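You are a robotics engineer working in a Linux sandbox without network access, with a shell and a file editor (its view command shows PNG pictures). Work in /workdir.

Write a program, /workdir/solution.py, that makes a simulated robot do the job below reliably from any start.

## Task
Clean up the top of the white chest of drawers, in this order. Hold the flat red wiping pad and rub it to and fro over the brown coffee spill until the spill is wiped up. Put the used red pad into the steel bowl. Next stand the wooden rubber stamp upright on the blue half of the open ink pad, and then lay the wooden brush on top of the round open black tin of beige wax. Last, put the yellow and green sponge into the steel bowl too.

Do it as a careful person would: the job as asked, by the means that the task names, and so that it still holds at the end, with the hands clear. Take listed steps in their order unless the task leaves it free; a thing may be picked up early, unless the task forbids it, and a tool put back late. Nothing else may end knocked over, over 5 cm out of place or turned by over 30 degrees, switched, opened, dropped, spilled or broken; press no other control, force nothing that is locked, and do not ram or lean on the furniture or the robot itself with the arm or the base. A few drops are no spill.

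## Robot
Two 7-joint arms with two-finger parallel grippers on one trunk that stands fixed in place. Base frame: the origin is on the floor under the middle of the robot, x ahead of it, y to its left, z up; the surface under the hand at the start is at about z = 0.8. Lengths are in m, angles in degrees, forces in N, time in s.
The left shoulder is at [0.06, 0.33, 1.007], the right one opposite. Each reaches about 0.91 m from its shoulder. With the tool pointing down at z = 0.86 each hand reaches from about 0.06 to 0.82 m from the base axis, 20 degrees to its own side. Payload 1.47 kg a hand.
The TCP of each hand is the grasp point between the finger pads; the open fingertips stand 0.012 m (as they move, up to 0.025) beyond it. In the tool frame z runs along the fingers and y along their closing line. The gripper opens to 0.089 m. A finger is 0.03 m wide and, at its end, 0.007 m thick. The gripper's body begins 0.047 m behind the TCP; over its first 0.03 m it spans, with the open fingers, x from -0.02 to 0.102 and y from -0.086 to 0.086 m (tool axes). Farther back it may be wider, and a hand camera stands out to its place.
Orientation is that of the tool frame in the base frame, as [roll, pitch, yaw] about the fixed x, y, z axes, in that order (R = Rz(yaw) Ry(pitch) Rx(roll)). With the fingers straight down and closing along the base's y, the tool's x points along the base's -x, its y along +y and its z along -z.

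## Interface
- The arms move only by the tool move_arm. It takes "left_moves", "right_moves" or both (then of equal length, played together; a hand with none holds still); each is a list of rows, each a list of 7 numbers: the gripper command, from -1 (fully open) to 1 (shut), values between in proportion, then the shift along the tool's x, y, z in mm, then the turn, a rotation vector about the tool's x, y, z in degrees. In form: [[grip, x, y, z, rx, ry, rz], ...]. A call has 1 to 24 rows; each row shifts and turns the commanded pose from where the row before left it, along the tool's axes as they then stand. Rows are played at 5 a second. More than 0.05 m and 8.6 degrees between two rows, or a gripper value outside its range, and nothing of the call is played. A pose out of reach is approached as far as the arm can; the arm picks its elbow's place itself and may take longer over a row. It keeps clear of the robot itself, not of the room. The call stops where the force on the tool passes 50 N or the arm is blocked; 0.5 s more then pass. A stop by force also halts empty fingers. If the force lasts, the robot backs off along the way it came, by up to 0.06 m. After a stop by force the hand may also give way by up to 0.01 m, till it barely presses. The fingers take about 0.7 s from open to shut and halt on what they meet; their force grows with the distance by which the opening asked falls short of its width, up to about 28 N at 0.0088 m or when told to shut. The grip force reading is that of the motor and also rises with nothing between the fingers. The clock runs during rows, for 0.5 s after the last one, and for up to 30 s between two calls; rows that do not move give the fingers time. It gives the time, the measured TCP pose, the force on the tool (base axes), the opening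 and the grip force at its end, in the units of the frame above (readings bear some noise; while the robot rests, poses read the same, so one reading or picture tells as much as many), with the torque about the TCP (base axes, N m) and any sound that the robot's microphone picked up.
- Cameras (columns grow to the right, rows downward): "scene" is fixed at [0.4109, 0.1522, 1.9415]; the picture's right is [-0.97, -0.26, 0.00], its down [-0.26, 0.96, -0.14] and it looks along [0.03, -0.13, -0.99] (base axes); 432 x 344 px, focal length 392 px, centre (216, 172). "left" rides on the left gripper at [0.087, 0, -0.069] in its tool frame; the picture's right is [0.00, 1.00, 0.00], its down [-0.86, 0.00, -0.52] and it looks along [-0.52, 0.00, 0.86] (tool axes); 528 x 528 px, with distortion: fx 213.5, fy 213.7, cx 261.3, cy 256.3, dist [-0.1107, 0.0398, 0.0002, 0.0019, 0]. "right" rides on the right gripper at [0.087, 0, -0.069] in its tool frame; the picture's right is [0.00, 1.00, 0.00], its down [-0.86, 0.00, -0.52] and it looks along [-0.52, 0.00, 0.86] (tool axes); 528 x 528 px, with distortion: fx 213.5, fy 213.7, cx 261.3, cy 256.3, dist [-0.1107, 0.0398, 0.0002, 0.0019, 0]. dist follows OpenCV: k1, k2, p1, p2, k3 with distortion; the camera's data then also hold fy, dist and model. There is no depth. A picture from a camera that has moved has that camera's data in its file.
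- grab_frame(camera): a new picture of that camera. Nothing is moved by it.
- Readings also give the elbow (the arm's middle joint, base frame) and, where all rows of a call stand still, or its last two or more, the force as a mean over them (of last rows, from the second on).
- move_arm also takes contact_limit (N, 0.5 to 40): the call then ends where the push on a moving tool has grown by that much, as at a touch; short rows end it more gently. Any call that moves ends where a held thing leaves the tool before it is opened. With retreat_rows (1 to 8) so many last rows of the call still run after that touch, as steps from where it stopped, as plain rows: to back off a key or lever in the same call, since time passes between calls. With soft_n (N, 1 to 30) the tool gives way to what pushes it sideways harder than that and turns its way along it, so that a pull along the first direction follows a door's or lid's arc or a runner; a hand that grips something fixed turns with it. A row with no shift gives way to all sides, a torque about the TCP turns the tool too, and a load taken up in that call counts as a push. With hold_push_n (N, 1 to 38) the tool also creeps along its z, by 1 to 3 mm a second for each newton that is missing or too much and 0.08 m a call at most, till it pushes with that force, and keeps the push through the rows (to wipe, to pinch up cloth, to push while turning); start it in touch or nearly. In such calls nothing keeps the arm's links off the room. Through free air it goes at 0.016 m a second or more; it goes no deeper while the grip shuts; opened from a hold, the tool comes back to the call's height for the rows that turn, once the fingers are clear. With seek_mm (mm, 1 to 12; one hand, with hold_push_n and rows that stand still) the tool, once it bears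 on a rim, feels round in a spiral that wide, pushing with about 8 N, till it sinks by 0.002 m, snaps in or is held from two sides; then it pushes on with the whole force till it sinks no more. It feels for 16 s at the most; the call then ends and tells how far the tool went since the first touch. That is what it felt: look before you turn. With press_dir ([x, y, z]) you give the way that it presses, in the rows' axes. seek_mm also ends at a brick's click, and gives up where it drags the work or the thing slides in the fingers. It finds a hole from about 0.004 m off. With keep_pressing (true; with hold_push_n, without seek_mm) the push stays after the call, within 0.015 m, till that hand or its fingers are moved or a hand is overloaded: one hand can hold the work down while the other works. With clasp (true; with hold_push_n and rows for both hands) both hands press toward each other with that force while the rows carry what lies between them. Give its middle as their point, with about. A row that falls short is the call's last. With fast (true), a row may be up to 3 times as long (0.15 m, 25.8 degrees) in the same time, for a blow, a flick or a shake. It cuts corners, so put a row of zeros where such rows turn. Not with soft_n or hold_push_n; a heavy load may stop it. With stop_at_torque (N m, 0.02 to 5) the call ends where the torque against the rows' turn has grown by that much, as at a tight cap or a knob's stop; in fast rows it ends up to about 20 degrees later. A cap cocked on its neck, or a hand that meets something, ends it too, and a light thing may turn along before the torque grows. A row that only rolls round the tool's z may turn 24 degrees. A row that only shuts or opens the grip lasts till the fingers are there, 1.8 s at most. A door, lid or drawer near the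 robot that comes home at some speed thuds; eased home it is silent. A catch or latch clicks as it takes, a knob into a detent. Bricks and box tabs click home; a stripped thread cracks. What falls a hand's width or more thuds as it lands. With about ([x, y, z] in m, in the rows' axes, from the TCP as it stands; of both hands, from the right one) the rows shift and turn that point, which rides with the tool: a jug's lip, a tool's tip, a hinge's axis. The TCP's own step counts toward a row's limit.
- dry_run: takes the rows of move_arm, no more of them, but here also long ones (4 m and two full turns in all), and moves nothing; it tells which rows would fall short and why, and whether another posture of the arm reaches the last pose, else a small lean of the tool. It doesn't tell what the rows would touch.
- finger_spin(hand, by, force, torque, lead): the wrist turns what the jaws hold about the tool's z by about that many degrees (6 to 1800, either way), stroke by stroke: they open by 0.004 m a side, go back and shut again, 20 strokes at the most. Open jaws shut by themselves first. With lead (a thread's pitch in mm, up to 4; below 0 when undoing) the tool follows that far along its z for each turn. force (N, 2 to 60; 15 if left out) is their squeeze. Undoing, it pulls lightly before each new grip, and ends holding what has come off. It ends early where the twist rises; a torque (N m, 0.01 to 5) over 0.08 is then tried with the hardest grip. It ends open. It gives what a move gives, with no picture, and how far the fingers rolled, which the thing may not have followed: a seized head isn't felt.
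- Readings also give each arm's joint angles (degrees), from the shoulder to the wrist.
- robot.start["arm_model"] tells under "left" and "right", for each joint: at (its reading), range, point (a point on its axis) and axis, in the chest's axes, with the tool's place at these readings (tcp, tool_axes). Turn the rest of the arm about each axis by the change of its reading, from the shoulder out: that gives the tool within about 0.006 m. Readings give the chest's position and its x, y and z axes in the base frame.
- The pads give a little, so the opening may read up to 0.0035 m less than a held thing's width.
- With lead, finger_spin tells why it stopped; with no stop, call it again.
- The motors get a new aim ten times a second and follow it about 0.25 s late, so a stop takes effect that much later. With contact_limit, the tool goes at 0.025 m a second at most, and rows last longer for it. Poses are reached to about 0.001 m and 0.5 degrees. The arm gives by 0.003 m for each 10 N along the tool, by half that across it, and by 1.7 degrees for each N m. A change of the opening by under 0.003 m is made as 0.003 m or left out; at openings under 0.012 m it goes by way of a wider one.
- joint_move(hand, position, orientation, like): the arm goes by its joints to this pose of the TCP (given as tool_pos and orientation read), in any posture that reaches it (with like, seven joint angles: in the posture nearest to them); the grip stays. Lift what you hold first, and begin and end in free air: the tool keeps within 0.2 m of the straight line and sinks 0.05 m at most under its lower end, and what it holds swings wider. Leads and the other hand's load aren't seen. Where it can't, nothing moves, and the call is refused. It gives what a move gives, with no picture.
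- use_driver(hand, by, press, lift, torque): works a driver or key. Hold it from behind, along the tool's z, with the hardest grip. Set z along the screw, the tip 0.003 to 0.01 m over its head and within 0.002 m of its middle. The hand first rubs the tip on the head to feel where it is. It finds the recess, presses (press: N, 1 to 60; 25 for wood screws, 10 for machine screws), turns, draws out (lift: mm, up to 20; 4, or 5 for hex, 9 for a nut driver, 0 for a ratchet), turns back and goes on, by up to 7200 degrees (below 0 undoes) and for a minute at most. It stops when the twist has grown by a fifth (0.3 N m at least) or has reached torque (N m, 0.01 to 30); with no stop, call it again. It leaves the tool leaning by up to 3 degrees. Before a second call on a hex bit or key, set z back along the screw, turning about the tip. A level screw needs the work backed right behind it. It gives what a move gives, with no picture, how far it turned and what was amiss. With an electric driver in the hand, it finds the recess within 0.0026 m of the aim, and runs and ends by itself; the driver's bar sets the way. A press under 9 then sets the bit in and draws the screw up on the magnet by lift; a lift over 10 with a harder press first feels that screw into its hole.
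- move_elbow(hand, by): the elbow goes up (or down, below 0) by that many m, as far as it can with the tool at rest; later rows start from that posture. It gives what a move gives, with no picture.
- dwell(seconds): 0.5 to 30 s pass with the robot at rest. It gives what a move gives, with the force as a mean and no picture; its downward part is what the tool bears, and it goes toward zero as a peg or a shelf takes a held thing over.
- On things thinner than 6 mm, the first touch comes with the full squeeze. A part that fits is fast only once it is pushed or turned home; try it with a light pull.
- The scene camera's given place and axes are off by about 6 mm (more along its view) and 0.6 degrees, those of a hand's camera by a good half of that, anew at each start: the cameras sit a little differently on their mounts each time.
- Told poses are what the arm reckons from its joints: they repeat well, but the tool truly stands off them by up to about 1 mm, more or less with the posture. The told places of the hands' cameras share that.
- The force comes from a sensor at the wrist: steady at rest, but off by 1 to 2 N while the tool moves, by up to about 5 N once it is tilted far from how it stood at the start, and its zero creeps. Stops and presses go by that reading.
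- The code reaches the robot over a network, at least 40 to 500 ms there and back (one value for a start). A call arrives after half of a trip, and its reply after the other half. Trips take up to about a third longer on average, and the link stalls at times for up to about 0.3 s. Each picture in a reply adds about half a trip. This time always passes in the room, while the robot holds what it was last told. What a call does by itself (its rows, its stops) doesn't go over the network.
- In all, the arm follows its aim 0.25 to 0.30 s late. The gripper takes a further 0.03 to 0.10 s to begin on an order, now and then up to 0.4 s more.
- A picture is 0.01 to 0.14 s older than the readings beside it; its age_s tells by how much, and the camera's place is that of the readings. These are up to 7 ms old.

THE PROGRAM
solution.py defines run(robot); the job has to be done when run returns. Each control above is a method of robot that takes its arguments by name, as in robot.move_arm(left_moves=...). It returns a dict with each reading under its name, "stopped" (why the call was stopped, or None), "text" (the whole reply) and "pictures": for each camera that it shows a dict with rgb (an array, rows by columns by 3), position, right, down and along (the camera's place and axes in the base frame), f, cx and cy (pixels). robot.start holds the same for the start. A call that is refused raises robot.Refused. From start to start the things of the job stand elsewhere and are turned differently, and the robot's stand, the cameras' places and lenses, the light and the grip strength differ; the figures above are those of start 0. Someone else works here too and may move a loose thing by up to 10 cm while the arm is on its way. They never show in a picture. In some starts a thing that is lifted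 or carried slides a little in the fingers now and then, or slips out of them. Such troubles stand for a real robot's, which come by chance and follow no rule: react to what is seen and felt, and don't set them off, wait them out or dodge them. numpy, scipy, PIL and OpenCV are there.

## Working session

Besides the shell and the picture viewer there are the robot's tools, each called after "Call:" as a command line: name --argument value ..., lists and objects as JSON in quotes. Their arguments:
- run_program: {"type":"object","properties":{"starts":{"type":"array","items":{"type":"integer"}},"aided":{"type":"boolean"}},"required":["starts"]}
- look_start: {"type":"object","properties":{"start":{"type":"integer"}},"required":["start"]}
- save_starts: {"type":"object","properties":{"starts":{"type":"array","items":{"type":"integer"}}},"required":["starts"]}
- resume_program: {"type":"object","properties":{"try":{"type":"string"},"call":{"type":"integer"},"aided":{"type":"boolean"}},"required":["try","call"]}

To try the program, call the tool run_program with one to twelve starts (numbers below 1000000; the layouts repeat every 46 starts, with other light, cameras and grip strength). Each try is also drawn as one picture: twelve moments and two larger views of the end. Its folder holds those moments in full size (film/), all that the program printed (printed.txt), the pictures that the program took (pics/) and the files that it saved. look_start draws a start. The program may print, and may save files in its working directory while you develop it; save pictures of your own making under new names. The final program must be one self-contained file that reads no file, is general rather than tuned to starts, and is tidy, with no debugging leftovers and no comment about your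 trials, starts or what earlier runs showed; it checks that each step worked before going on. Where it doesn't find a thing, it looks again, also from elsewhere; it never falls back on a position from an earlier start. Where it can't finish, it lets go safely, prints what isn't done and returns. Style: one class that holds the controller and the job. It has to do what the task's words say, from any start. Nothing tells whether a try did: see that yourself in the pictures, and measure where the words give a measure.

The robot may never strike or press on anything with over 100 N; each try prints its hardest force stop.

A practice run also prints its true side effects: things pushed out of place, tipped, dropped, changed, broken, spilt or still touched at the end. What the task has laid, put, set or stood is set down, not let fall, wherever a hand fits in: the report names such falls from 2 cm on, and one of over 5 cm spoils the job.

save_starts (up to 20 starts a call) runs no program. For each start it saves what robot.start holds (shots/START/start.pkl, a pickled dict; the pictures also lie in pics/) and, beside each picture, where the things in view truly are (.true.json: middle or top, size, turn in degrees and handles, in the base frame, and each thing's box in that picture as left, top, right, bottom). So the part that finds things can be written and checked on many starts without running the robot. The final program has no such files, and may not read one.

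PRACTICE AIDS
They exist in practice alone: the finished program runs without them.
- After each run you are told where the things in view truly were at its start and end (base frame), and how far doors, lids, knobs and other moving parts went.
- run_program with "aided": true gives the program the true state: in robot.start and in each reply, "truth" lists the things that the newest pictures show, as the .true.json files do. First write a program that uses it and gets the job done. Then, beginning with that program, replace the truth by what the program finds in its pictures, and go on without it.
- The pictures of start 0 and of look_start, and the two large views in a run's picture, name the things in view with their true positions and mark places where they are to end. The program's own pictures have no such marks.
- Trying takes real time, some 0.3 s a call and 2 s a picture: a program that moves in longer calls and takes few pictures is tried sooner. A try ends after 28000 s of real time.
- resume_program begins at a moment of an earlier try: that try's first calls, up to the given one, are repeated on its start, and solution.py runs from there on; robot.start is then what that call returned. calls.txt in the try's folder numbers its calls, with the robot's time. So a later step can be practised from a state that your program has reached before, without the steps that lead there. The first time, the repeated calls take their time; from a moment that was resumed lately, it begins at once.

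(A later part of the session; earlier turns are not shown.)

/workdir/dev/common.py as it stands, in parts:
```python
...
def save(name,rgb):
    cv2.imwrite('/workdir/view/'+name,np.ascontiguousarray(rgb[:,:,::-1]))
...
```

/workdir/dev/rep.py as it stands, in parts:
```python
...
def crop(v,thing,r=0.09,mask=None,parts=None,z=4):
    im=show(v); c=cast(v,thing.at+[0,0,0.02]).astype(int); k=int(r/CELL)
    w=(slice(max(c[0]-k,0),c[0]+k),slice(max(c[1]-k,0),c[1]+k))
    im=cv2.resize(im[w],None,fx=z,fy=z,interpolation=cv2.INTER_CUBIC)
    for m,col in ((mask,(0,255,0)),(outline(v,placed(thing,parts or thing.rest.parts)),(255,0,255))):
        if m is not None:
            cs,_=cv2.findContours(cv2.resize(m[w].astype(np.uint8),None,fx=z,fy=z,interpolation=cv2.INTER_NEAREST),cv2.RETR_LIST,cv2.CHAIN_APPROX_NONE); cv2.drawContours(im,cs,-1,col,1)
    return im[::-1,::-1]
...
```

Call:
run_program --starts '[200,203,207,211,214,218,221,225,229,233,237,241]'

```text
start 200: the program ran to its end; ended at 205 s after 118 calls; force stops 0; side effects: none; picture: runs/048_start200/film.png
truly, at the start (base frame, m): scouring pad middle [0.343, -0.194, 0.805], turned 68.0 degrees; steel bowl middle [0.681, -0.309, 0.848], turned 164.0 degrees; rubber stamp middle [0.361, -0.013, 0.839], turned -33.0 degrees; ink pad middle [0.645, 0.098, 0.807], turned -8.0 degrees; pale wax brush middle [0.591, -0.005, 0.818], turned 117.0 degrees; open tin of shoe wax middle [0.729, -0.013, 0.809], turned -34.0 degrees; sponge middle [0.473, 0.211, 0.816]; proofer spray trigger middle [0.38, -0.401, 0.98], turned to -0.0 degrees (shut 0.0, open 20.0); proofer spray middle [0.38, -0.432, 0.912], turned -90.0 degrees; job card middle [0.38, 0.25, 0.801], turned -85.0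 degrees; measuring jug middle [0.585, 0.39, 0.872], turned 0.0 degrees; dial middle [0.66, 0.25, 0.848], turned to 0.0 degrees (shut 0.0, open 355.0)
truly, at the end (base frame, m): scouring pad middle [0.683, -0.317, 0.843]; steel bowl middle [0.681, -0.309, 0.848], turned 164.0 degrees; rubber stamp middle [0.645, 0.103, 0.853], turned -9.0 degrees; ink pad middle [0.645, 0.098, 0.807], turned -8.0 degrees; pale wax brush middle [0.732, -0.011, 0.836], turned 150.0 degrees; open tin of shoe wax middle [0.729, -0.013, 0.809], turned -34.0 degrees; sponge middle [0.685, -0.293, 0.857], turned 71.0 degrees; proofer spray middle [0.38, -0.432, 0.912], turned -90.0 degrees; measuring jug middle [0.585, 0.39, 0.872], turned 0.0 degrees; job card middle [0.38, 0.25, 0.801], turned -85.0 degrees; navy shoelace middle [0.423, 0.427, 0.802]; dial middle [0.66, 0.25, 0.848], turned to 0.0 degrees (shut 0.0, open 355.0); cream cleaner middle [0.626, -0.186, 1.513], turned -91.0 degrees; kitchen timer middle [0.66, 0.25, 0.817], turned -90.0 degrees
truly, parts that move: proofer spray trigger turns from 0 (shut) to 20 (open) degrees: -0 at the start, -0 to -0 on the way, -0 at the end; dial turns from 0 (shut) to 355 (open) degrees: 0 at the start, 0 to 0 on the way, 0 at the end; ink pad lid turns from 0 (shut) to 180 (open) degrees: 180 at the start, 180 to 180 on the way, 180 at the end
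All done.

start 203: the program ran to its end; ended at 216 s after 130 calls; force stops 0; side effects: none; picture: runs/048_start203/film.png
truly, at the start (base frame, m): scouring pad middle [0.362, -0.146, 0.805], turned 7.0 degrees; steel bowl middle [0.676, -0.247, 0.848], turned -149.0 degrees; rubber stamp middle [0.572, 0.069, 0.839], turned -20.0 degrees; ink pad middle [0.682, 0.253, 0.807], turned -161.0 degrees; pale wax brush middle [0.454, -0.042, 0.818], turned 86.0 degrees; open tin of shoe wax middle [0.74, -0.011, 0.809], turned -164.0 degrees; sponge middle [0.528, 0.28, 0.816]; proofer spray trigger middle [0.38, -0.301, 0.98], turned to -0.0 degrees (shut 0.0, open 20.0); proofer spray middle [0.38, -0.332, 0.912], turned -90.0 degrees; job card middle [0.38, 0.35, 0.801], turned -85.0 degrees; top right supply chest drawer middle [0.471, -0.136, 0.68], slid to 0.0 (shut 0.0, open 0.393); dial middle [0.66, 0.35, 0.848], turned to 0.0 degrees (shut 0.0, open 355.0)
truly, at the end (base frame, m): scouring pad middle [0.654, -0.239, 0.842]; steel bowl middle [0.676, -0.247, 0.848], turned -149.0 degrees; rubber stamp middle [0.679, 0.249, 0.853], turned 18.0 degrees; ink pad middle [0.682, 0.253, 0.807], turned -161.0 degrees; pale wax brush middle [0.734, -0.01, 0.836], turned 30.0 degrees; open tin of shoe wax middle [0.74, -0.011, 0.809], turned -164.0 degrees; sponge middle [0.697, -0.25, 0.841], turned 139.0 degrees; proofer spray trigger middle [0.38, -0.301, 0.98], turned to -0.0 degrees (shut 0.0, open 20.0); proofer spray middle [0.38, -0.332, 0.912], turned -90.0 degrees; job card middle [0.38, 0.35, 0.801], turned -85.0 degrees; measuring jug middle [0.585, 0.49, 0.872], turned 0.0 degrees; dial middle [0.66, 0.35, 0.848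], turned to 0.0 degrees (shut 0.0, open 355.0); navy shoelace middle [0.422, 0.527, 0.802]; kitchen timer middle [0.66, 0.35, 0.817], turned -90.0 degrees
truly, parts that move: proofer spray trigger turns from 0 (shut) to 20 (open) degrees: -0 at the start, -0 to -0 on the way, -0 at the end; top right supply chest drawer slides from 0 (shut) to 393 (open) mm: 0 at the start, 0 to 0 on the way, 0 at the end; dial turns from 0 (shut) to 355 (open) degrees: 0 at the start, 0 to 0 on the way, 0 at the end; second right supply chest drawer slides from 0 (shut) to 393 (open) mm: 0 at the start, 0 to 0 on the way, 0 at the end; ink pad lid turns from 0 (shut) to 180 (open) degrees: 180 at the start, 180 to 180 on the way, 180 at the end; top left supply chest drawer slides from 0 (shut) to 393 (open) mm: 0 at the start, 0 to 0 on the way, 0 at the end; hot tap turns from 0 (shut) to 85 (open) degrees: 0 at the start, 0 to 0 on the way, 0 at the end; second left supply chest drawer slides from 0 (shut) to 393 (open) mm: 0 at the start, 0 to 0 on the way, 0 at the end
All done.

start 207: the program ran to its end; ended at 264 s after 162 calls; force stops 0; side effects: none; picture: runs/048_start207/film.png
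truly, at the start (base frame, m): scouring pad middle [0.376, -0.154, 0.805], turned 53.0 degrees; steel bowl middle [0.638, -0.295, 0.848], turned -162.0 degrees; rubber stamp middle [0.364, -0.002, 0.839], turned -161.0 degrees; ink pad middle [0.606, 0.229, 0.807], turned -78.0 degrees; pale wax brush middle [0.765, -0.007, 0.818], turned -7.0 degrees; open tin of shoe wax middle [0.754, 0.124, 0.809], turned 12.0 degrees; sponge middle [0.471, 0.257, 0.816]; proofer spray trigger middle [0.38, -0.301, 0.98], turned to -0.0 degrees (shut 0.0, open 20.0); proofer spray middle [0.38, -0.332, 0.912], turned -90.0 degrees; cream cleaner middle [0.626, -0.086, 1.513], turned -91.0 degrees; job card middle [0.38, 0.35, 0.801], turned -85.0 degrees
truly, at the end (base frame, m): scouring pad middle [0.648, -0.304, 0.836]; steel bowl middle [0.638, -0.295, 0.848], turned -162.0 degrees; rubber stamp middle [0.609, 0.227, 0.853], turned -82.0 degrees; ink pad middle [0.606, 0.229, 0.807], turned -78.0 degrees; pale wax brush middle [0.738, 0.13, 0.836], turned -20.0 degrees; open tin of shoe wax middle [0.754, 0.124, 0.809], turned 12.0 degrees; sponge middle [0.625, -0.288, 0.844], turned 89.0 degrees; proofer spray trigger middle [0.38, -0.301, 0.98], turned to -0.0 degrees (shut 0.0, open 20.0); proofer spray middle [0.38, -0.332, 0.912], turned -90.0 degrees; job card middle [0.38, 0.35, 0.801], turned -85.0 degrees; measuring jug middle [0.585, 0.49, 0.872], turned 0.0 degrees; dial middle [0.66, 0.35, 0.848], turned to 0.0 degrees (shut 0.0, open 355.0); navy shoelace middle [0.423, 0.527, 0.802]; kitchen timer middle [0.66, 0.35, 0.817], turned -90.0 degrees
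truly, parts that move: proofer spray trigger turns from 0 (shut) to 20 (open) degrees: -0 at the start, -0 to -0 on the way, -0 at the end; dial turns from 0 (shut) to 355 (open) degrees: 0 at the start, 0 to 0 on the way, 0 at the end; top right supply chest drawer slides from 0 (shut) to 393 (open) mm: 0 at the start, 0 to 0 on the way, 0 at the end; second right supply chest drawer slides from 0 (shut) to 393 (open) mm: 0 at the start, 0 to 0 on the way, 0 at the end; ink pad lid turns from 0 (shut) to 180 (open) degrees: 180 at the start, 180 to 180 on the way, 180 at the end; second left supply chest drawer slides from 0 (shut) to 393 (open) mm: 0 at the start, 0 to 0 on the way, 0 at the end; hot tap turns from 0 (shut) to 85 (open) degrees: 0 at the start, 0 to 0 on the way, 0 at the end; tap spout turns from 0 (shut) to 60 (open) degrees: 0 at the start, 0 to 0 on the way, 0 at the end
Trouble: the right hand was stopped: stopped in row 4 (right hand): the arm was blocked; the commanded pose is now the measured one
All done.

start 211: the program ran to its end; ended at 186 s after 116 calls; force stops 0; side effects: none; picture: runs/048_start211/film.png
truly, at the start (base frame, m): scouring pad middle [0.364, -0.215, 0.805], turned -15.0 degrees; steel bowl middle [0.624, -0.343, 0.848], turned -60.0 degrees; rubber stamp middle [0.357, -0.019, 0.839], turned -115.0 degrees; ink pad middle [0.639, 0.072, 0.807], turned 33.0 degrees; pale wax brush middle [0.576, -0.081, 0.818], turned -45.0 degrees; open tin of shoe wax middle [0.757, -0.098, 0.809], turned -11.0 degrees; sponge middle [0.489, 0.252, 0.816]; proofer spray trigger middle [0.38, -0.401, 0.98], turned to -0.0 degrees (shut 0.0, open 20.0); job card middle [0.38, 0.25, 0.801], turned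 -85.0 degrees; ink pad lid middle [0.6, 0.133, 0.802], turned to 180.0 degrees (shut 0.0, open 180.0); proofer spray middle [0.38, -0.432, 0.912], turned -90.0 degrees; dial middle [0.66, 0.25, 0.848], turned to 0.0 degrees (shut 0.0, open 355.0); kitchen timer middle [0.66, 0.25, 0.817], turned -90.0 degrees; measuring jug middle [0.585, 0.39, 0.872], turned 0.0 degrees; cream cleaner middle [0.626, -0.186, 1.513], turned -91.0 degrees
truly, at the end (base frame, m): scouring pad middle [0.624, -0.355, 0.838]; steel bowl middle [0.624, -0.343, 0.848], turned -60.0 degrees; rubber stamp middle [0.634, 0.074, 0.853], turned -146.0 degrees; ink pad middle [0.639, 0.072, 0.807], turned 33.0 degrees; pale wax brush middle [0.741, -0.092, 0.836], turned -20.0 degrees; open tin of shoe wax middle [0.757, -0.098, 0.809], turned -11.0 degrees; sponge middle [0.62, -0.34, 0.851], turned -151.0 degrees; proofer spray middle [0.38, -0.432, 0.912], turned -90.0 degrees; measuring jug middle [0.585, 0.39, 0.872], turned 0.0 degrees; job card middle [0.38, 0.25, 0.801], turned -85.0 degrees; navy shoelace middle [0.423, 0.427, 0.802]; dial middle [0.66, 0.25, 0.848], turned to 0.0 degrees (shut 0.0, open 355.0); cream cleaner middle [0.626, -0.186, 1.513], turned -91.0 degrees; kitchen timer middle [0.66, 0.25, 0.817], turned -90.0 degrees
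truly, parts that move: proofer spray trigger turns from 0 (shut) to 20 (open) degrees: -0 at the start, -0 to -0 on the way, -0 at the end; ink pad lid turns from 0 (shut) to 180 (open) degrees: 180 at the start, 180 to 180 on the way, 180 at the end; dial turns from 0 (shut) to 355 (open) degrees: 0 at the start, 0 to 0 on the way, 0 at the end; top right supply chest drawer slides from 0 (shut) to 393 (open) mm: 0 at the start, 0 to 0 on the way, 0 at the end; second right supply chest drawer slides from 0 (shut) to 393 (open) mm: 0 at the start, 0 to 0 on the way, 0 at the end; top left supply chest drawer slides from 0 (shut) to 393 (open) mm: 0 at the start, 0 to 0 on the way, 0 at the end; second left supply chest drawer slides from 0 (shut) to 393 (open) mm: 0 at the start, 0 to 0 on the way, 0 at the end
All done.

start 214: the program ran to its end; ended at 173 s after 115 calls; force stops 0; side effects: none; picture: runs/048_start214/film.png
truly, at the start (base frame, m): scouring pad middle [0.347, -0.182, 0.805], turned -164.0 degrees; steel bowl middle [0.599, -0.327, 0.848], turned -119.0 degrees; rubber stamp middle [0.293, -0.057, 0.839], turned 20.0 degrees; ink pad middle [0.624, 0.137, 0.807], turned 72.0 degrees; pale wax brush middle [0.498, -0.048, 0.818], turned 8.0 degrees; open tin of shoe wax middle [0.669, 0.003, 0.809], turned -74.0 degrees; sponge middle [0.323, 0.112, 0.816]; proofer spray trigger middle [0.33, -0.401, 0.98], turned to -0.0 degrees (shut 0.0, open 20.0); proofer spray middle [0.33, -0.432, 0.912], turned -90.0 degrees; job card middle [0.33, 0.25, 0.801], turned -85.0 degrees; cream cleaner middle [0.576, -0.186, 1.513], turned -91.0 degrees; ink pad lid middle [0.555, 0.159, 0.802], turned to 180.0 degrees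 (shut 0.0, open 180.0); dial middle [0.61, 0.25, 0.848], turned to 0.0 degrees (shut 0.0, open 355.0); measuring jug middle [0.535, 0.39, 0.872], turned 0.0 degrees
truly, at the end (base frame, m): scouring pad middle [0.6, -0.33, 0.843]; steel bowl middle [0.599, -0.327, 0.848], turned -119.0 degrees; rubber stamp middle [0.623, 0.138, 0.853], turned 70.0 degrees; ink pad middle [0.624, 0.137, 0.807], turned 72.0 degrees; pale wax brush middle [0.67, 0.006, 0.836], turned 30.0 degrees; open tin of shoe wax middle [0.669, 0.003, 0.809], turned -74.0 degrees; sponge middle [0.598, -0.33, 0.873], turned 58.0 degrees; proofer spray trigger middle [0.33, -0.401, 0.98], turned to -0.0 degrees (shut 0.0, open 20.0); proofer spray middle [0.33, -0.432, 0.912], turned -90.0 degrees; measuring jug middle [0.535, 0.39, 0.872], turned 0.0 degrees; navy shoelace middle [0.373, 0.427, 0.802]; job card middle [0.33, 0.25, 0.801], turned -85.0 degrees; dial middle [0.61, 0.25, 0.848], turned to 0.0 degrees (shut 0.0, open 355.0); kitchen timer middle [0.61, 0.25, 0.817], turned -90.0 degrees; cream cleaner middle [0.576, -0.186, 1.513], turned -91.0 degrees; ink pad lid middle [0.555, 0.159, 0.802], turned to 180.0 degrees (shut 0.0, open 180.0)
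truly, parts that move: proofer spray trigger turns from 0 (shut) to 20 (open) degrees: -0 at the start, -0 to -0 on the way, -0 at the end; ink pad lid turns from 0 (shut) to 180 (open) degrees: 180 at the start, 180 to 180 on the way, 180 at the end; dial turns from 0 (shut) to 355 (open) degrees: 0 at the start, 0 to 0 on the way, 0 at the end; top right supply chest drawer slides from 0 (shut) to 393 (open) mm: 0 at the start, 0 to 0 on the way, 0 at the end; top left supply chest drawer slides from 0 (shut) to 393 (open) mm: 0 at the start, 0 to 0 on the way, 0 at the end; hot tap turns from 0 (shut) to 85 (open) degrees: 0 at the start, 0 to 0 on the way, 0 at the end
All done.

start 218: the program ran to its end; ended at 292 s after 197 calls; force stops 0; side effects: sponge is still touched; picture: runs/048_start218/film.png
truly, at the start (base frame, m): scouring pad middle [0.351, -0.225, 0.805], turned 140.0 degrees; steel bowl middle [0.632, -0.32, 0.848], turned -54.0 degrees; rubber stamp middle [0.323, 0.086, 0.839], turned 5.0 degrees; ink pad middle [0.6, 0.166, 0.807], turned 91.0 degrees; pale wax brush middle [0.72, -0.072, 0.818], turned -104.0 degrees; open tin of shoe wax middle [0.724, 0.058, 0.809], turned 126.0 degrees; sponge middle [0.462, 0.26, 0.816]; proofer spray trigger middle [0.38, -0.351, 0.98], turned to -0.0 degrees (shut 0.0, open 20.0); proofer spray middle [0.38, -0.382, 0.912], turned -90.0 degrees; cream cleaner middle [0.626, -0.136, 1.513], turned -91.0 degrees; ink pad lid middle [0.527, 0.165, 0.802], turned to 180.0 degrees (shut 0.0, open 180.0); job card middle [0.38, 0.3, 0.801], turned -85.0 degrees
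truly, at the end (base frame, m): scouring pad middle [0.632, -0.322, 0.846]; steel bowl middle [0.632, -0.32, 0.848], turned -54.0 degrees; rubber stamp middle [0.6, 0.17, 0.853], turned 96.0 degrees; ink pad middle [0.6, 0.166, 0.807], turned 91.0 degrees; pale wax brush middle [0.728, 0.066, 0.836], turned -150.0 degrees; open tin of shoe wax middle [0.724, 0.058, 0.809], turned 126.0 degrees; sponge middle [0.398, -0.334, 1.136], turned 4.0 degrees; proofer spray middle [0.38, -0.382, 0.912], turned -90.0 degrees; measuring jug middle [0.585, 0.44, 0.872], turned 0.0 degrees; job card middle [0.38, 0.3, 0.801], turned -85.0 degrees; navy shoelace middle [0.423, 0.477, 0.802]; dial middle [0.66, 0.3, 0.848], turned to 0.0 degrees (shut 0.0, open 355.0); ink pad lid middle [0.527, 0.165, 0.802], turned to 180.0 degrees (shut 0.0, open 180.0); kitchen timer middle [0.66, 0.3, 0.817], turned -90.0 degrees
truly, parts that move: proofer spray trigger turns from 0 (shut) to 20 (open) degrees: -0 at the start, -0 to -0 on the way, -0 at the end; ink pad lid turns from 0 (shut) to 180 (open) degrees: 180 at the start, 180 to 180 on the way, 180 at the end; dial turns from 0 (shut) to 355 (open) degrees: 0 at the start, 0 to 0 on the way, 0 at the end; top right supply chest drawer slides from 0 (shut) to 393 (open) mm: 0 at the start, 0 to 0 on the way, 0 at the end; hot tap turns from 0 (shut) to 85 (open) degrees: 0 at the start, 0 to 0 on the way, 0 at the end; top left supply chest drawer slides from 0 (shut) to 393 (open) mm: 0 at the start, 0 to 0 on the way, 0 at the end
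Trouble: can't find the sponge
Trouble: can't find the sponge
Trouble: can't find the sponge
Trouble: can't find the sponge
Trouble: can't find the sponge
Trouble: can't find the sponge
Trouble: can't find the sponge
Not done: the sponge isn't at the bowl

start 221: the program ran to its end; ended at 163 s after 113 calls; force stops 0; side effects: none; picture: runs/048_start221/film.png
truly, at the start (base frame, m): scouring pad middle [0.375, -0.219, 0.805], turned 115.0 degrees; steel bowl middle [0.637, -0.289, 0.848], turned -42.0 degrees; rubber stamp middle [0.33, 0.204, 0.839], turned 118.0 degrees; ink pad middle [0.637, 0.147, 0.807], turned -91.0 degrees; pale wax brush middle [0.622, -0.025, 0.818], turned 159.0 degrees; open tin of shoe wax middle [0.737, -0.008, 0.809], turned 110.0 degrees; sponge middle [0.474, 0.207, 0.816]; proofer spray trigger middle [0.38, -0.351, 0.98], turned to -0.0 degrees (shut 0.0, open 20.0); proofer spray middle [0.38, -0.382, 0.912], turned -90.0 degrees; cream cleaner middle [0.626, -0.136, 1.513], turned -91.0 degrees; job card middle [0.38, 0.3, 0.801], turned -85.0 degrees
truly, at the end (base frame, m): scouring pad middle [0.637, -0.289, 0.842]; steel bowl middle [0.637, -0.289, 0.848], turned -42.0 degrees; rubber stamp middle [0.638, 0.144, 0.853], turned 88.0 degrees; ink pad middle [0.637, 0.147, 0.807], turned -91.0 degrees; pale wax brush middle [0.734, -0.008, 0.836], turned 150.0 degrees; open tin of shoe wax middle [0.737, -0.008, 0.809], turned 110.0 degrees; sponge middle [0.639, -0.292, 0.874], turned -102.0 degrees; proofer spray trigger middle [0.38, -0.351, 0.98], turned to -0.0 degrees (shut 0.0, open 20.0); proofer spray middle [0.38, -0.382, 0.912], turned -90.0 degrees; measuring jug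 middle [0.585, 0.44, 0.872], turned 0.0 degrees; job card middle [0.38, 0.3, 0.801], turned -85.0 degrees; navy shoelace middle [0.423, 0.477, 0.802]; dial middle [0.66, 0.3, 0.848], turned to 0.0 degrees (shut 0.0, open 355.0); kitchen timer middle [0.66, 0.3, 0.817], turned -90.0 degrees
truly, parts that move: proofer spray trigger turns from 0 (shut) to 20 (open) degrees: -0 at the start, -0 to -0 on the way, -0 at the end; dial turns from 0 (shut) to 355 (open) degrees: 0 at the start, 0 to 0 on the way, 0 at the end; top right supply chest drawer slides from 0 (shut) to 393 (open) mm: 0 at the start, 0 to 0 on the way, 0 at the end; second right supply chest drawer slides from 0 (shut) to 393 (open) mm: 0 at the start, 0 to 0 on the way, 0 at the end; ink pad lid turns from 0 (shut) to 180 (open) degrees: 180 at the start, 180 to 180 on the way, 180 at the end; top left supply chest drawer slides from 0 (shut) to 393 (open) mm: 0 at the start, 0 to 0 on the way, 0 at the end; hot tap turns from 0 (shut) to 85 (open) degrees: 0 at the start, 0 to 0 on the way, 0 at the end
All done.

start 225: the program ran to its end; ended at 218 s after 136 calls; force stops 0; side effects: none; picture: runs/048_start225/film.png
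truly, at the start (base frame, m): scouring pad middle [0.346, -0.139, 0.805], turned 1.0 degrees; steel bowl middle [0.635, -0.229, 0.848], turned -147.0 degrees; rubber stamp middle [0.355, 0.052, 0.839], turned 173.0 degrees; ink pad middle [0.582, 0.141, 0.807], turned -96.0 degrees; pale wax brush middle [0.605, -0.011, 0.818], turned 127.0 degrees; open tin of shoe wax middle [0.751, 0.085, 0.809], turned 94.0 degrees; sponge middle [0.419, 0.177, 0.816]; proofer spray trigger middle [0.38, -0.351, 0.98], turned to -0.0 degrees (shut 0.0, open 20.0); proofer spray middle [0.38, -0.382, 0.912], turned -90.0 degrees; job card middle [0.38, 0.3, 0.801], turned -85.0 degrees
truly, at the end (base frame, m): scouring pad middle [0.639, -0.243, 0.832]; steel bowl middle [0.635, -0.229, 0.848], turned -147.0 degrees; rubber stamp middle [0.586, 0.14, 0.853], turned -97.0 degrees; ink pad middle [0.582, 0.141, 0.807], turned -96.0 degrees; pale wax brush middle [0.734, 0.083, 0.836], turned 28.0 degrees; open tin of shoe wax middle [0.751, 0.085, 0.809], turned 95.0 degrees; sponge middle [0.631, -0.215, 0.839], turned 155.0 degrees; proofer spray trigger middle [0.38, -0.351, 0.98], turned to -0.0 degrees (shut 0.0, open 20.0); proofer spray middle [0.38, -0.382, 0.912], turned -90.0 degrees; measuring jug middle [0.585, 0.44, 0.872], turned 0.0 degrees; job card middle [0.38, 0.3, 0.801], turned -85.0 degrees; navy shoelace middle [0.423, 0.477, 0.802]; dial middle [0.66, 0.3, 0.848], turned to 0.0 degrees (shut 0.0, open 355.0); washing-up liquid middle [0.629, -0.45, 1.522], turned -90.0 degrees; kitchen timer middle [0.66, 0.3, 0.817], turned -90.0 degrees
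truly, parts that move: proofer spray trigger turns from 0 (shut) to 20 (open) degrees: -0 at the start, -0 to -0 on the way, -0 at the end; dial turns from 0 (shut) to 355 (open) degrees: 0 at the start, 0 to 0 on the way, 0 at the end; top right supply chest drawer slides from 0 (shut) to 393 (open) mm: 0 at the start, 0 to 0 on the way, 0 at the end; ink pad lid turns from 0 (shut) to 180 (open) degrees: 180 at the start, 180 to 180 on the way, 180 at the end; second right supply chest drawer slides from 0 (shut) to 393 (open) mm: 0 at the start, 0 to 0 on the way, 0 at the end; top left supply chest drawer slides from 0 (shut) to 393 (open) mm: 0 at the start, 0 to 0 on the way, 0 at the end; second left supply chest drawer slides from 0 (shut) to 393 (open) mm: 0 at the start, 0 to 0 on the way, 0 at the end
Trouble: the pad has moved
All done.

start 229: the program ran to its end; ended at 362 s after 235 calls; force stops 0; side effects: none; picture: runs/048_start229/film.png
truly, at the start (base frame, m): scouring pad middle [0.378, -0.167, 0.805], turned 113.0 degrees; steel bowl middle [0.637, -0.295, 0.848], turned 23.0 degrees; rubber stamp middle [0.314, 0.177, 0.839], turned -150.0 degrees; ink pad middle [0.463, 0.153, 0.807], turned 175.0 degrees; pale wax brush middle [0.599, 0.037, 0.818], turned -40.0 degrees; open tin of shoe wax middle [0.749, -0.006, 0.809], turned -17.0 degrees; sponge middle [0.52, 0.352, 0.816]; proofer spray trigger middle [0.38, -0.301, 0.98], turned to -0.0 degrees (shut 0.0, open 20.0); proofer spray middle [0.38, -0.332, 0.912], turned -90.0 degrees; ink pad lid middle [0.457, 0.08, 0.802], turned to 180.0 degrees (shut 0.0, open 180.0); job card middle [0.38, 0.35, 0.801], turned -85.0 degrees; cream cleaner middle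 [0.626, -0.086, 1.513], turned -91.0 degrees
truly, at the end (base frame, m): scouring pad middle [0.622, -0.289, 0.838]; steel bowl middle [0.637, -0.295, 0.848], turned 23.0 degrees; rubber stamp middle [0.463, 0.153, 0.853], turned 172.0 degrees; ink pad middle [0.471, 0.15, 0.807], turned 174.0 degrees; pale wax brush middle [0.733, -0.004, 0.836], turned -30.0 degrees; open tin of shoe wax middle [0.749, -0.006, 0.809], turned -17.0 degrees; sponge middle [0.643, -0.296, 0.848], turned 143.0 degrees; proofer spray trigger middle [0.38, -0.301, 0.98], turned to -0.0 degrees (shut 0.0, open 20.0); proofer spray middle [0.38, -0.332, 0.912], turned -90.0 degrees; job card middle [0.38, 0.35, 0.801], turned -85.0 degrees; measuring jug middle [0.585, 0.49, 0.872], turned 0.0 degrees; dial middle [0.66, 0.35, 0.848], turned to 0.0 degrees (shut 0.0, open 355.0); navy shoelace middle [0.422, 0.527, 0.802]; kitchen timer middle [0.66, 0.35, 0.817], turned -90.0 degrees; ink pad lid middle [0.463, 0.077, 0.802], turned to 180.0 degrees (shut 0.0, open 180.0)
truly, parts that move: proofer spray trigger turns from 0 (shut) to 20 (open) degrees: -0 at the start, -0 to -0 on the way, -0 at the end; ink pad lid turns from 0 (shut) to 180 (open) degrees: 180 at the start, 180 to 180 on the way, 180 at the end; dial turns from 0 (shut) to 355 (open) degrees: 0 at the start, 0 to 0 on the way, 0 at the end; top right supply chest drawer slides from 0 (shut) to 393 (open) mm: 0 at the start, 0 to 0 on the way, 0 at the end; top left supply chest drawer slides from 0 (shut) to 393 (open) mm: 0 at the start, 0 to 0 on the way, 0 at the end; second right supply chest drawer slides from 0 (shut) to 393 (open) mm: 0 at the start, 0 to 0 on the way, 0 at the end; second left supply chest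 drawer slides from 0 (shut) to 393 (open) mm: 0 at the start, 0 to 0 on the way, 0 at the end; hot tap turns from 0 (shut) to 85 (open) degrees: 0 at the start, 0 to 0 on the way, 0 at the end
Trouble: the pad can't get at the spill
All done.

start 233: the program ran to its end; ended at 224 s after 114 calls; force stops 0; side effects: none; picture: runs/048_start233/film.png
truly, at the start (base frame, m): scouring pad middle [0.362, -0.188, 0.805], turned 2.0 degrees; steel bowl middle [0.601, -0.352, 0.848], turned -166.0 degrees; rubber stamp middle [0.361, 0.086, 0.839], turned 146.0 degrees; ink pad middle [0.646, 0.169, 0.807], turned -134.0 degrees; pale wax brush middle [0.577, 0.02, 0.818], turned -38.0 degrees; open tin of shoe wax middle [0.752, -0.011, 0.809], turned 158.0 degrees; sponge middle [0.483, 0.141, 0.816]; proofer spray trigger middle [0.38, -0.351, 0.98], turned to -0.0 degrees (shut 0.0, open 20.0); proofer spray middle [0.38, -0.382, 0.912], turned -90.0 degrees; job card middle [0.38, 0.3, 0.801], turned -85.0 degrees
truly, at the end (base frame, m): scouring pad middle [0.599, -0.354, 0.843]; steel bowl middle [0.601, -0.352, 0.848], turned -166.0 degrees; rubber stamp middle [0.65, 0.171, 0.853], turned -133.0 degrees; ink pad middle [0.646, 0.169, 0.807], turned -134.0 degrees; pale wax brush middle [0.739, -0.011, 0.836], turned -20.0 degrees; open tin of shoe wax middle [0.752, -0.011, 0.809], turned 158.0 degrees; sponge middle [0.607, -0.358, 0.872], turned 15.0 degrees; proofer spray trigger middle [0.38, -0.351, 0.98], turned to -0.0 degrees (shut 0.0, open 20.0); proofer spray middle [0.38, -0.382, 0.912], turned -90.0 degrees; measuring jug middle [0.585, 0.44, 0.872], turned 0.0 degrees; job card middle [0.38, 0.3,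 0.801], turned -85.0 degrees; navy shoelace middle [0.423, 0.477, 0.802]; dial middle [0.66, 0.3, 0.848], turned to 0.0 degrees (shut 0.0, open 355.0); kitchen timer middle [0.66, 0.3, 0.817], turned -90.0 degrees
truly, parts that move: proofer spray trigger turns from 0 (shut) to 20 (open) degrees: -0 at the start, -0 to -0 on the way, -0 at the end; dial turns from 0 (shut) to 355 (open) degrees: 0 at the start, 0 to 0 on the way, 0 at the end; top right supply chest drawer slides from 0 (shut) to 393 (open) mm: 0 at the start, 0 to 0 on the way, 0 at the end; second right supply chest drawer slides from 0 (shut) to 393 (open) mm: 0 at the start, 0 to 0 on the way, 0 at the end; ink pad lid turns from 0 (shut) to 180 (open) degrees: 180 at the start, 180 to 180 on the way, 180 at the end; top left supply chest drawer slides from 0 (shut) to 393 (open) mm: 0 at the start, 0 to 0 on the way, 0 at the end; second left supply chest drawer slides from 0 (shut) to 393 (open) mm: 0 at the start, 0 to 0 on the way, 0 at the end
All done.

start 237: the program ran to its end; ended at 179 s after 118 calls; force stops 0; side effects: none; picture: runs/048_start237/film.png
truly, at the start (base frame, m): scouring pad middle [0.363, -0.109, 0.805], turned -163.0 degrees; steel bowl middle [0.683, -0.281, 0.848], turned 87.0 degrees; rubber stamp middle [0.378, 0.237, 0.839], turned 84.0 degrees; ink pad middle [0.659, 0.163, 0.807], turned -93.0 degrees; pale wax brush middle [0.686, -0.007, 0.818], turned 164.0 degrees; open tin of shoe wax middle [0.528, 0.166, 0.809], turned 89.0 degrees; sponge middle [0.489, 0.257, 0.816]; proofer spray trigger middle [0.38, -0.301, 0.98], turned to -0.0 degrees (shut 0.0, open 20.0); proofer spray middle [0.38, -0.332, 0.912],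 turned -90.0 degrees; job card middle [0.38, 0.35, 0.801], turned -85.0 degrees; cream cleaner middle [0.626, -0.086, 1.513], turned -91.0 degrees
truly, at the end (base frame, m): scouring pad middle [0.688, -0.28, 0.845]; steel bowl middle [0.683, -0.281, 0.848], turned 87.0 degrees; rubber stamp middle [0.66, 0.161, 0.853], turned 90.0 degrees; ink pad middle [0.659, 0.163, 0.807], turned -93.0 degrees; pale wax brush middle [0.526, 0.163, 0.836], turned 130.0 degrees; open tin of shoe wax middle [0.528, 0.166, 0.809], turned 89.0 degrees; sponge middle [0.68, -0.288, 0.875], turned 43.0 degrees; proofer spray trigger middle [0.38, -0.301, 0.98], turned to -0.0 degrees (shut 0.0, open 20.0); proofer spray middle [0.38, -0.332, 0.912], turned -90.0 degrees; job card middle [0.38, 0.35, 0.801], turned -85.0 degrees; measuring jug middle [0.585, 0.49, 0.872], turned 0.0 degrees; dial middle [0.66, 0.35, 0.848], turned to 0.0 degrees (shut 0.0, open 355.0); navy shoelace middle [0.423, 0.527, 0.802]; kitchen timer middle [0.66, 0.35, 0.817], turned -90.0 degrees
truly, parts that move: proofer spray trigger turns from 0 (shut) to 20 (open) degrees: -0 at the start, -0 to -0 on the way, -0 at the end; dial turns from 0 (shut) to 355 (open) degrees: 0 at the start, 0 to 0 on the way, 0 at the end; top right supply chest drawer slides from 0 (shut) to 393 (open) mm: 0 at the start, 0 to 0 on the way, 0 at the end; ink pad lid turns from 0 (shut) to 180 (open) degrees: 180 at the start, 180 to 180 on the way, 180 at the end; hot tap turns from 0 (shut) to 85 (open) degrees: 0 at the start, 0 to 0 on the way, 0 at the end
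All done.

start 241: the program ran to its end; ended at 230 s after 163 calls; force stops 0; side effects: none; picture: runs/048_start241/film.png
truly, at the start (base frame, m): scouring pad middle [0.391, -0.231, 0.805], turned 77.0 degrees; steel bowl middle [0.682, -0.332, 0.848], turned -107.0 degrees; rubber stamp middle [0.385, 0.2, 0.839], turned -108.0 degrees; ink pad middle [0.581, 0.122, 0.807], turned -70.0 degrees; pale wax brush middle [0.624, -0.077, 0.818], turned 51.0 degrees; open tin of shoe wax middle [0.739, 0.118, 0.809], turned 76.0 degrees; sponge middle [0.541, 0.275, 0.816]; proofer spray trigger middle [0.38, -0.351, 0.98], turned to -0.0 degrees (shut 0.0, open 20.0); proofer spray middle [0.38, -0.382, 0.912], turned -90.0 degrees; job card middle [0.38, 0.3, 0.801], turned -85.0 degrees; ink pad lid middle [0.65, 0.146, 0.802], turned to 180.0 degrees (shut 0.0, open 180.0); dial middle [0.66, 0.3, 0.848], turned to 0.0 degrees (shut 0.0, open 355.0)
truly, at the end (base frame, m): scouring pad middle [0.676, -0.323, 0.839]; steel bowl middle [0.682, -0.332, 0.848], turned -107.0 degrees; rubber stamp middle [0.58, 0.123, 0.853], turned -70.0 degrees; ink pad middle [0.581, 0.122, 0.807], turned -71.0 degrees; pale wax brush middle [0.735, 0.124, 0.836], turned 29.0 degrees; open tin of shoe wax middle [0.739, 0.118, 0.809], turned 75.0 degrees; sponge middle [0.692, -0.354, 0.848], turned 136.0 degrees; proofer spray middle [0.38, -0.382, 0.912], turned -90.0 degrees; measuring jug middle [0.585, 0.44, 0.872], turned 0.0 degrees; job card middle [0.38, 0.3, 0.801], turned -85.0 degrees; navy shoelace middle [0.422, 0.477, 0.802]; dial middle [0.66, 0.3, 0.848], turned to 0.0 degrees (shut 0.0, open 355.0); kitchen timer middle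 [0.66, 0.3, 0.817], turned -90.0 degrees
truly, parts that move: proofer spray trigger turns from 0 (shut) to 20 (open) degrees: -0 at the start, -0 to -0 on the way, -0 at the end; ink pad lid turns from 0 (shut) to 180 (open) degrees: 180 at the start, 180 to 180 on the way, 180 at the end; dial turns from 0 (shut) to 355 (open) degrees: 0 at the start, 0 to 0 on the way, 0 at the end; top left supply chest drawer slides from 0 (shut) to 393 (open) mm: 0 at the start, 0 to 0 on the way, 0 at the end; hot tap turns from 0 (shut) to 85 (open) degrees: 0 at the start, 0 to 0 on the way, 0 at the end
Trouble: the sponge slipped out of the fingers
All done.
```

```bash
cd /workdir; cp -r src src_048; cp solution.py solution_048.py; sed -n 95,125p runs/048_start218/calls.txt | cut -c1-200; ls runs/048_start218/pics | tail -70 | grep png | tr '\n' ' '
```

```text
95 152.8 s grab_frame
96 153.1 s grab_frame
97 154.6 s move_arm
98 155.9 s move_arm
99 161.7 s move_arm
100 163.6 s move_arm
101 163.7 s grab_frame
102 164.0 s grab_frame
103 165.8 s move_arm
104 168.1 s move_arm
105 169.2 s move_arm
106 169.4 s grab_frame
107 170.8 s move_arm
108 171.0 s grab_frame
109 172.2 s move_arm
110 175.6 s move_arm
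111 177.1 s joint_move
112 177.3 s grab_frame
113 177.6 s grab_frame
114 180.3 s move_arm
115 180.5 s grab_frame
116 182.7 s move_arm
117 184.9 s move_arm
118 185.0 s grab_frame
119 186.9 s move_arm
120 189.9 s move_arm
121 190.1 s grab_frame
122 192.8 s move_arm
123 193.5 s grab_frame
124 193.9 s grab_frame
125 194.2 s grab_frame
155_left.png 159_right.png 161_scene.png 162_left.png 163_right.png 165_right.png 168_left.png 172_right.png 174_scene.png 175_left.png 176_right.png 178_right.png 181_left.png 185_right.png 187_scene.png 188_left.png 189_right.png 191_right.png 194_left.png 198_right.png 200_scene.png 201_left.png 202_right.png 204_right.png 207_left.png 210_right.png 213_scene.png 214_left.png 215_right.png 217_right.png 220_left.png 223_right.png 225_scene.png 226_left.png 227_right.png 
```

View /workdir/runs/048_start218/film.png

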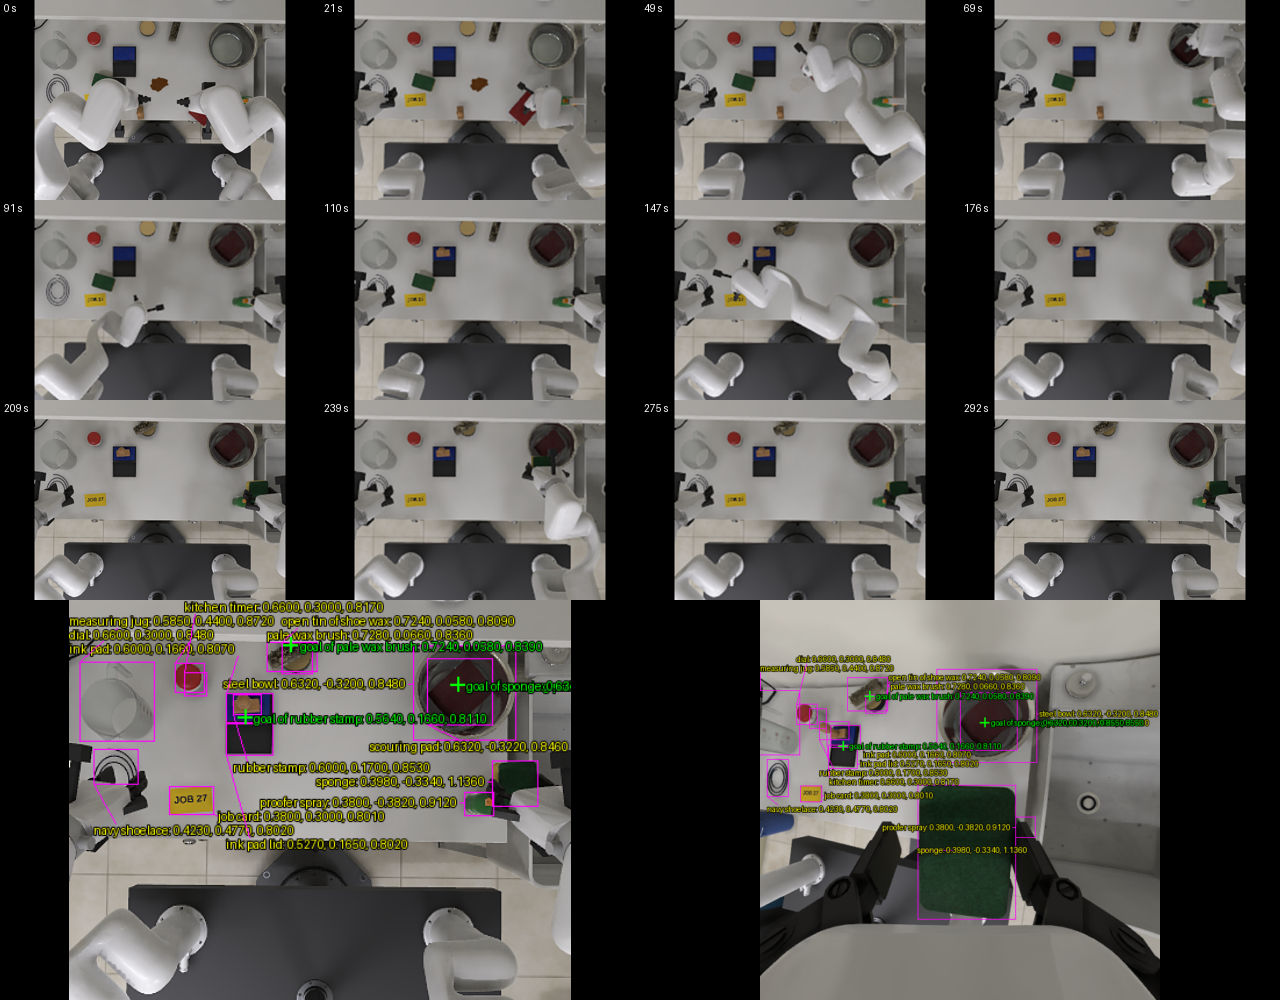

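```bash
cd /workdir; cmp solution.py solution_048.py && echo "solution.py is the tested build"; grep -nE "open\(|pickle|truth" solution.py; python3 - <<'EOF'
import glob
from PIL import Image, ImageDraw
starts=[200,203,207,211,214,218,221,225,229,233,237,241]
m=Image.new('RGB',(4*432,3*250))
for i,s in enumerate(starts):
    im=Image.open(f'runs/048_start{s}/film.png').convert('RGB').crop((994,400,1246,546)).resize((432,250),Image.LANCZOS)
    ImageDraw.Draw(im).text((4,236),str(s),fill=(255,0,0))
    m.paste(im,(i%4*432,i//4*250))
m.save('view/ends_048.png')
EOF
```

```text
solution.py is the tested build
```

View /workdir/view/ends_048.png

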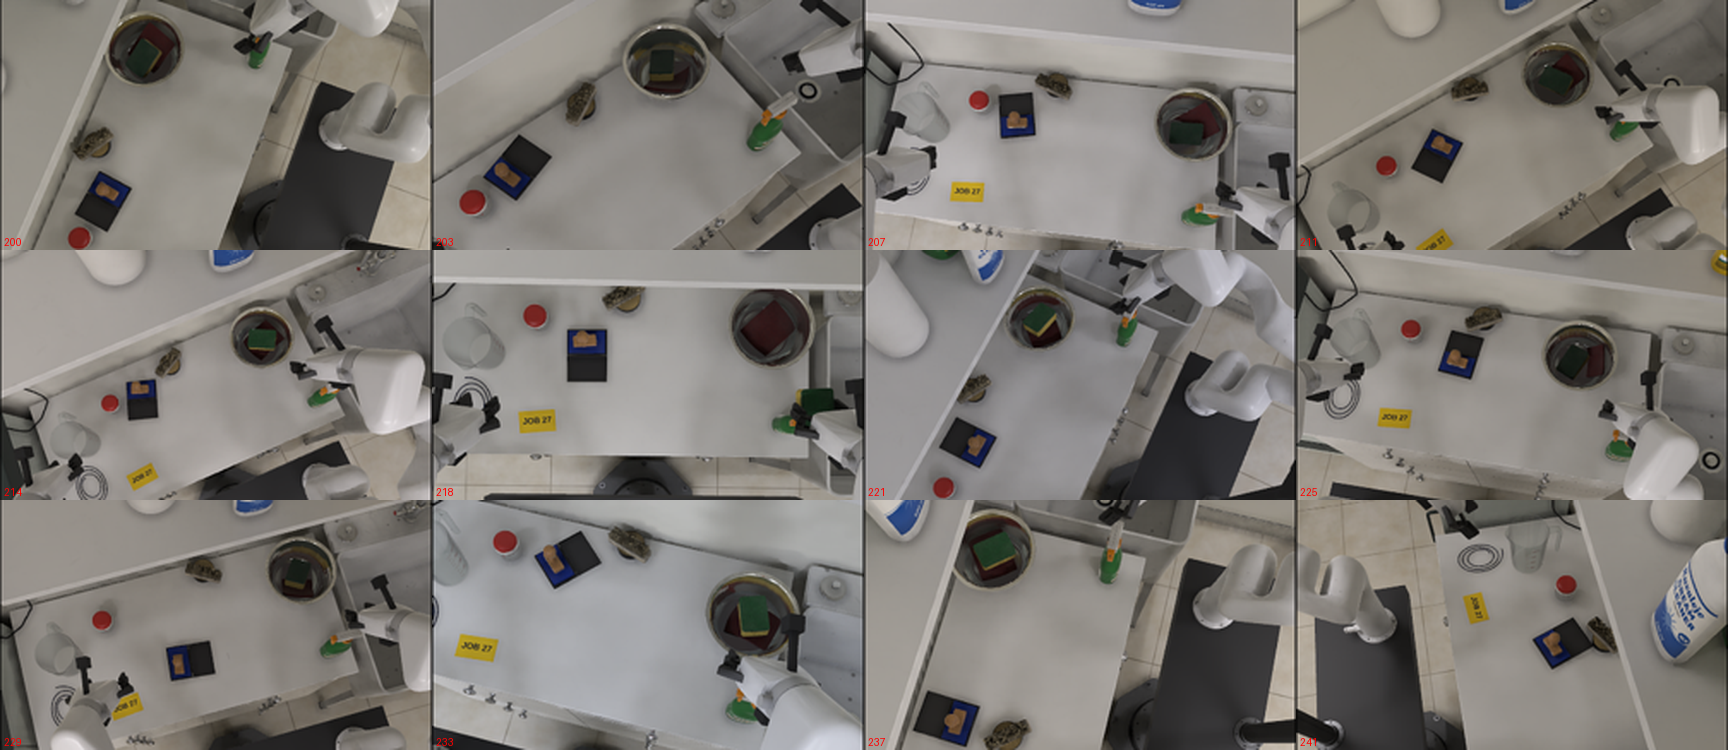

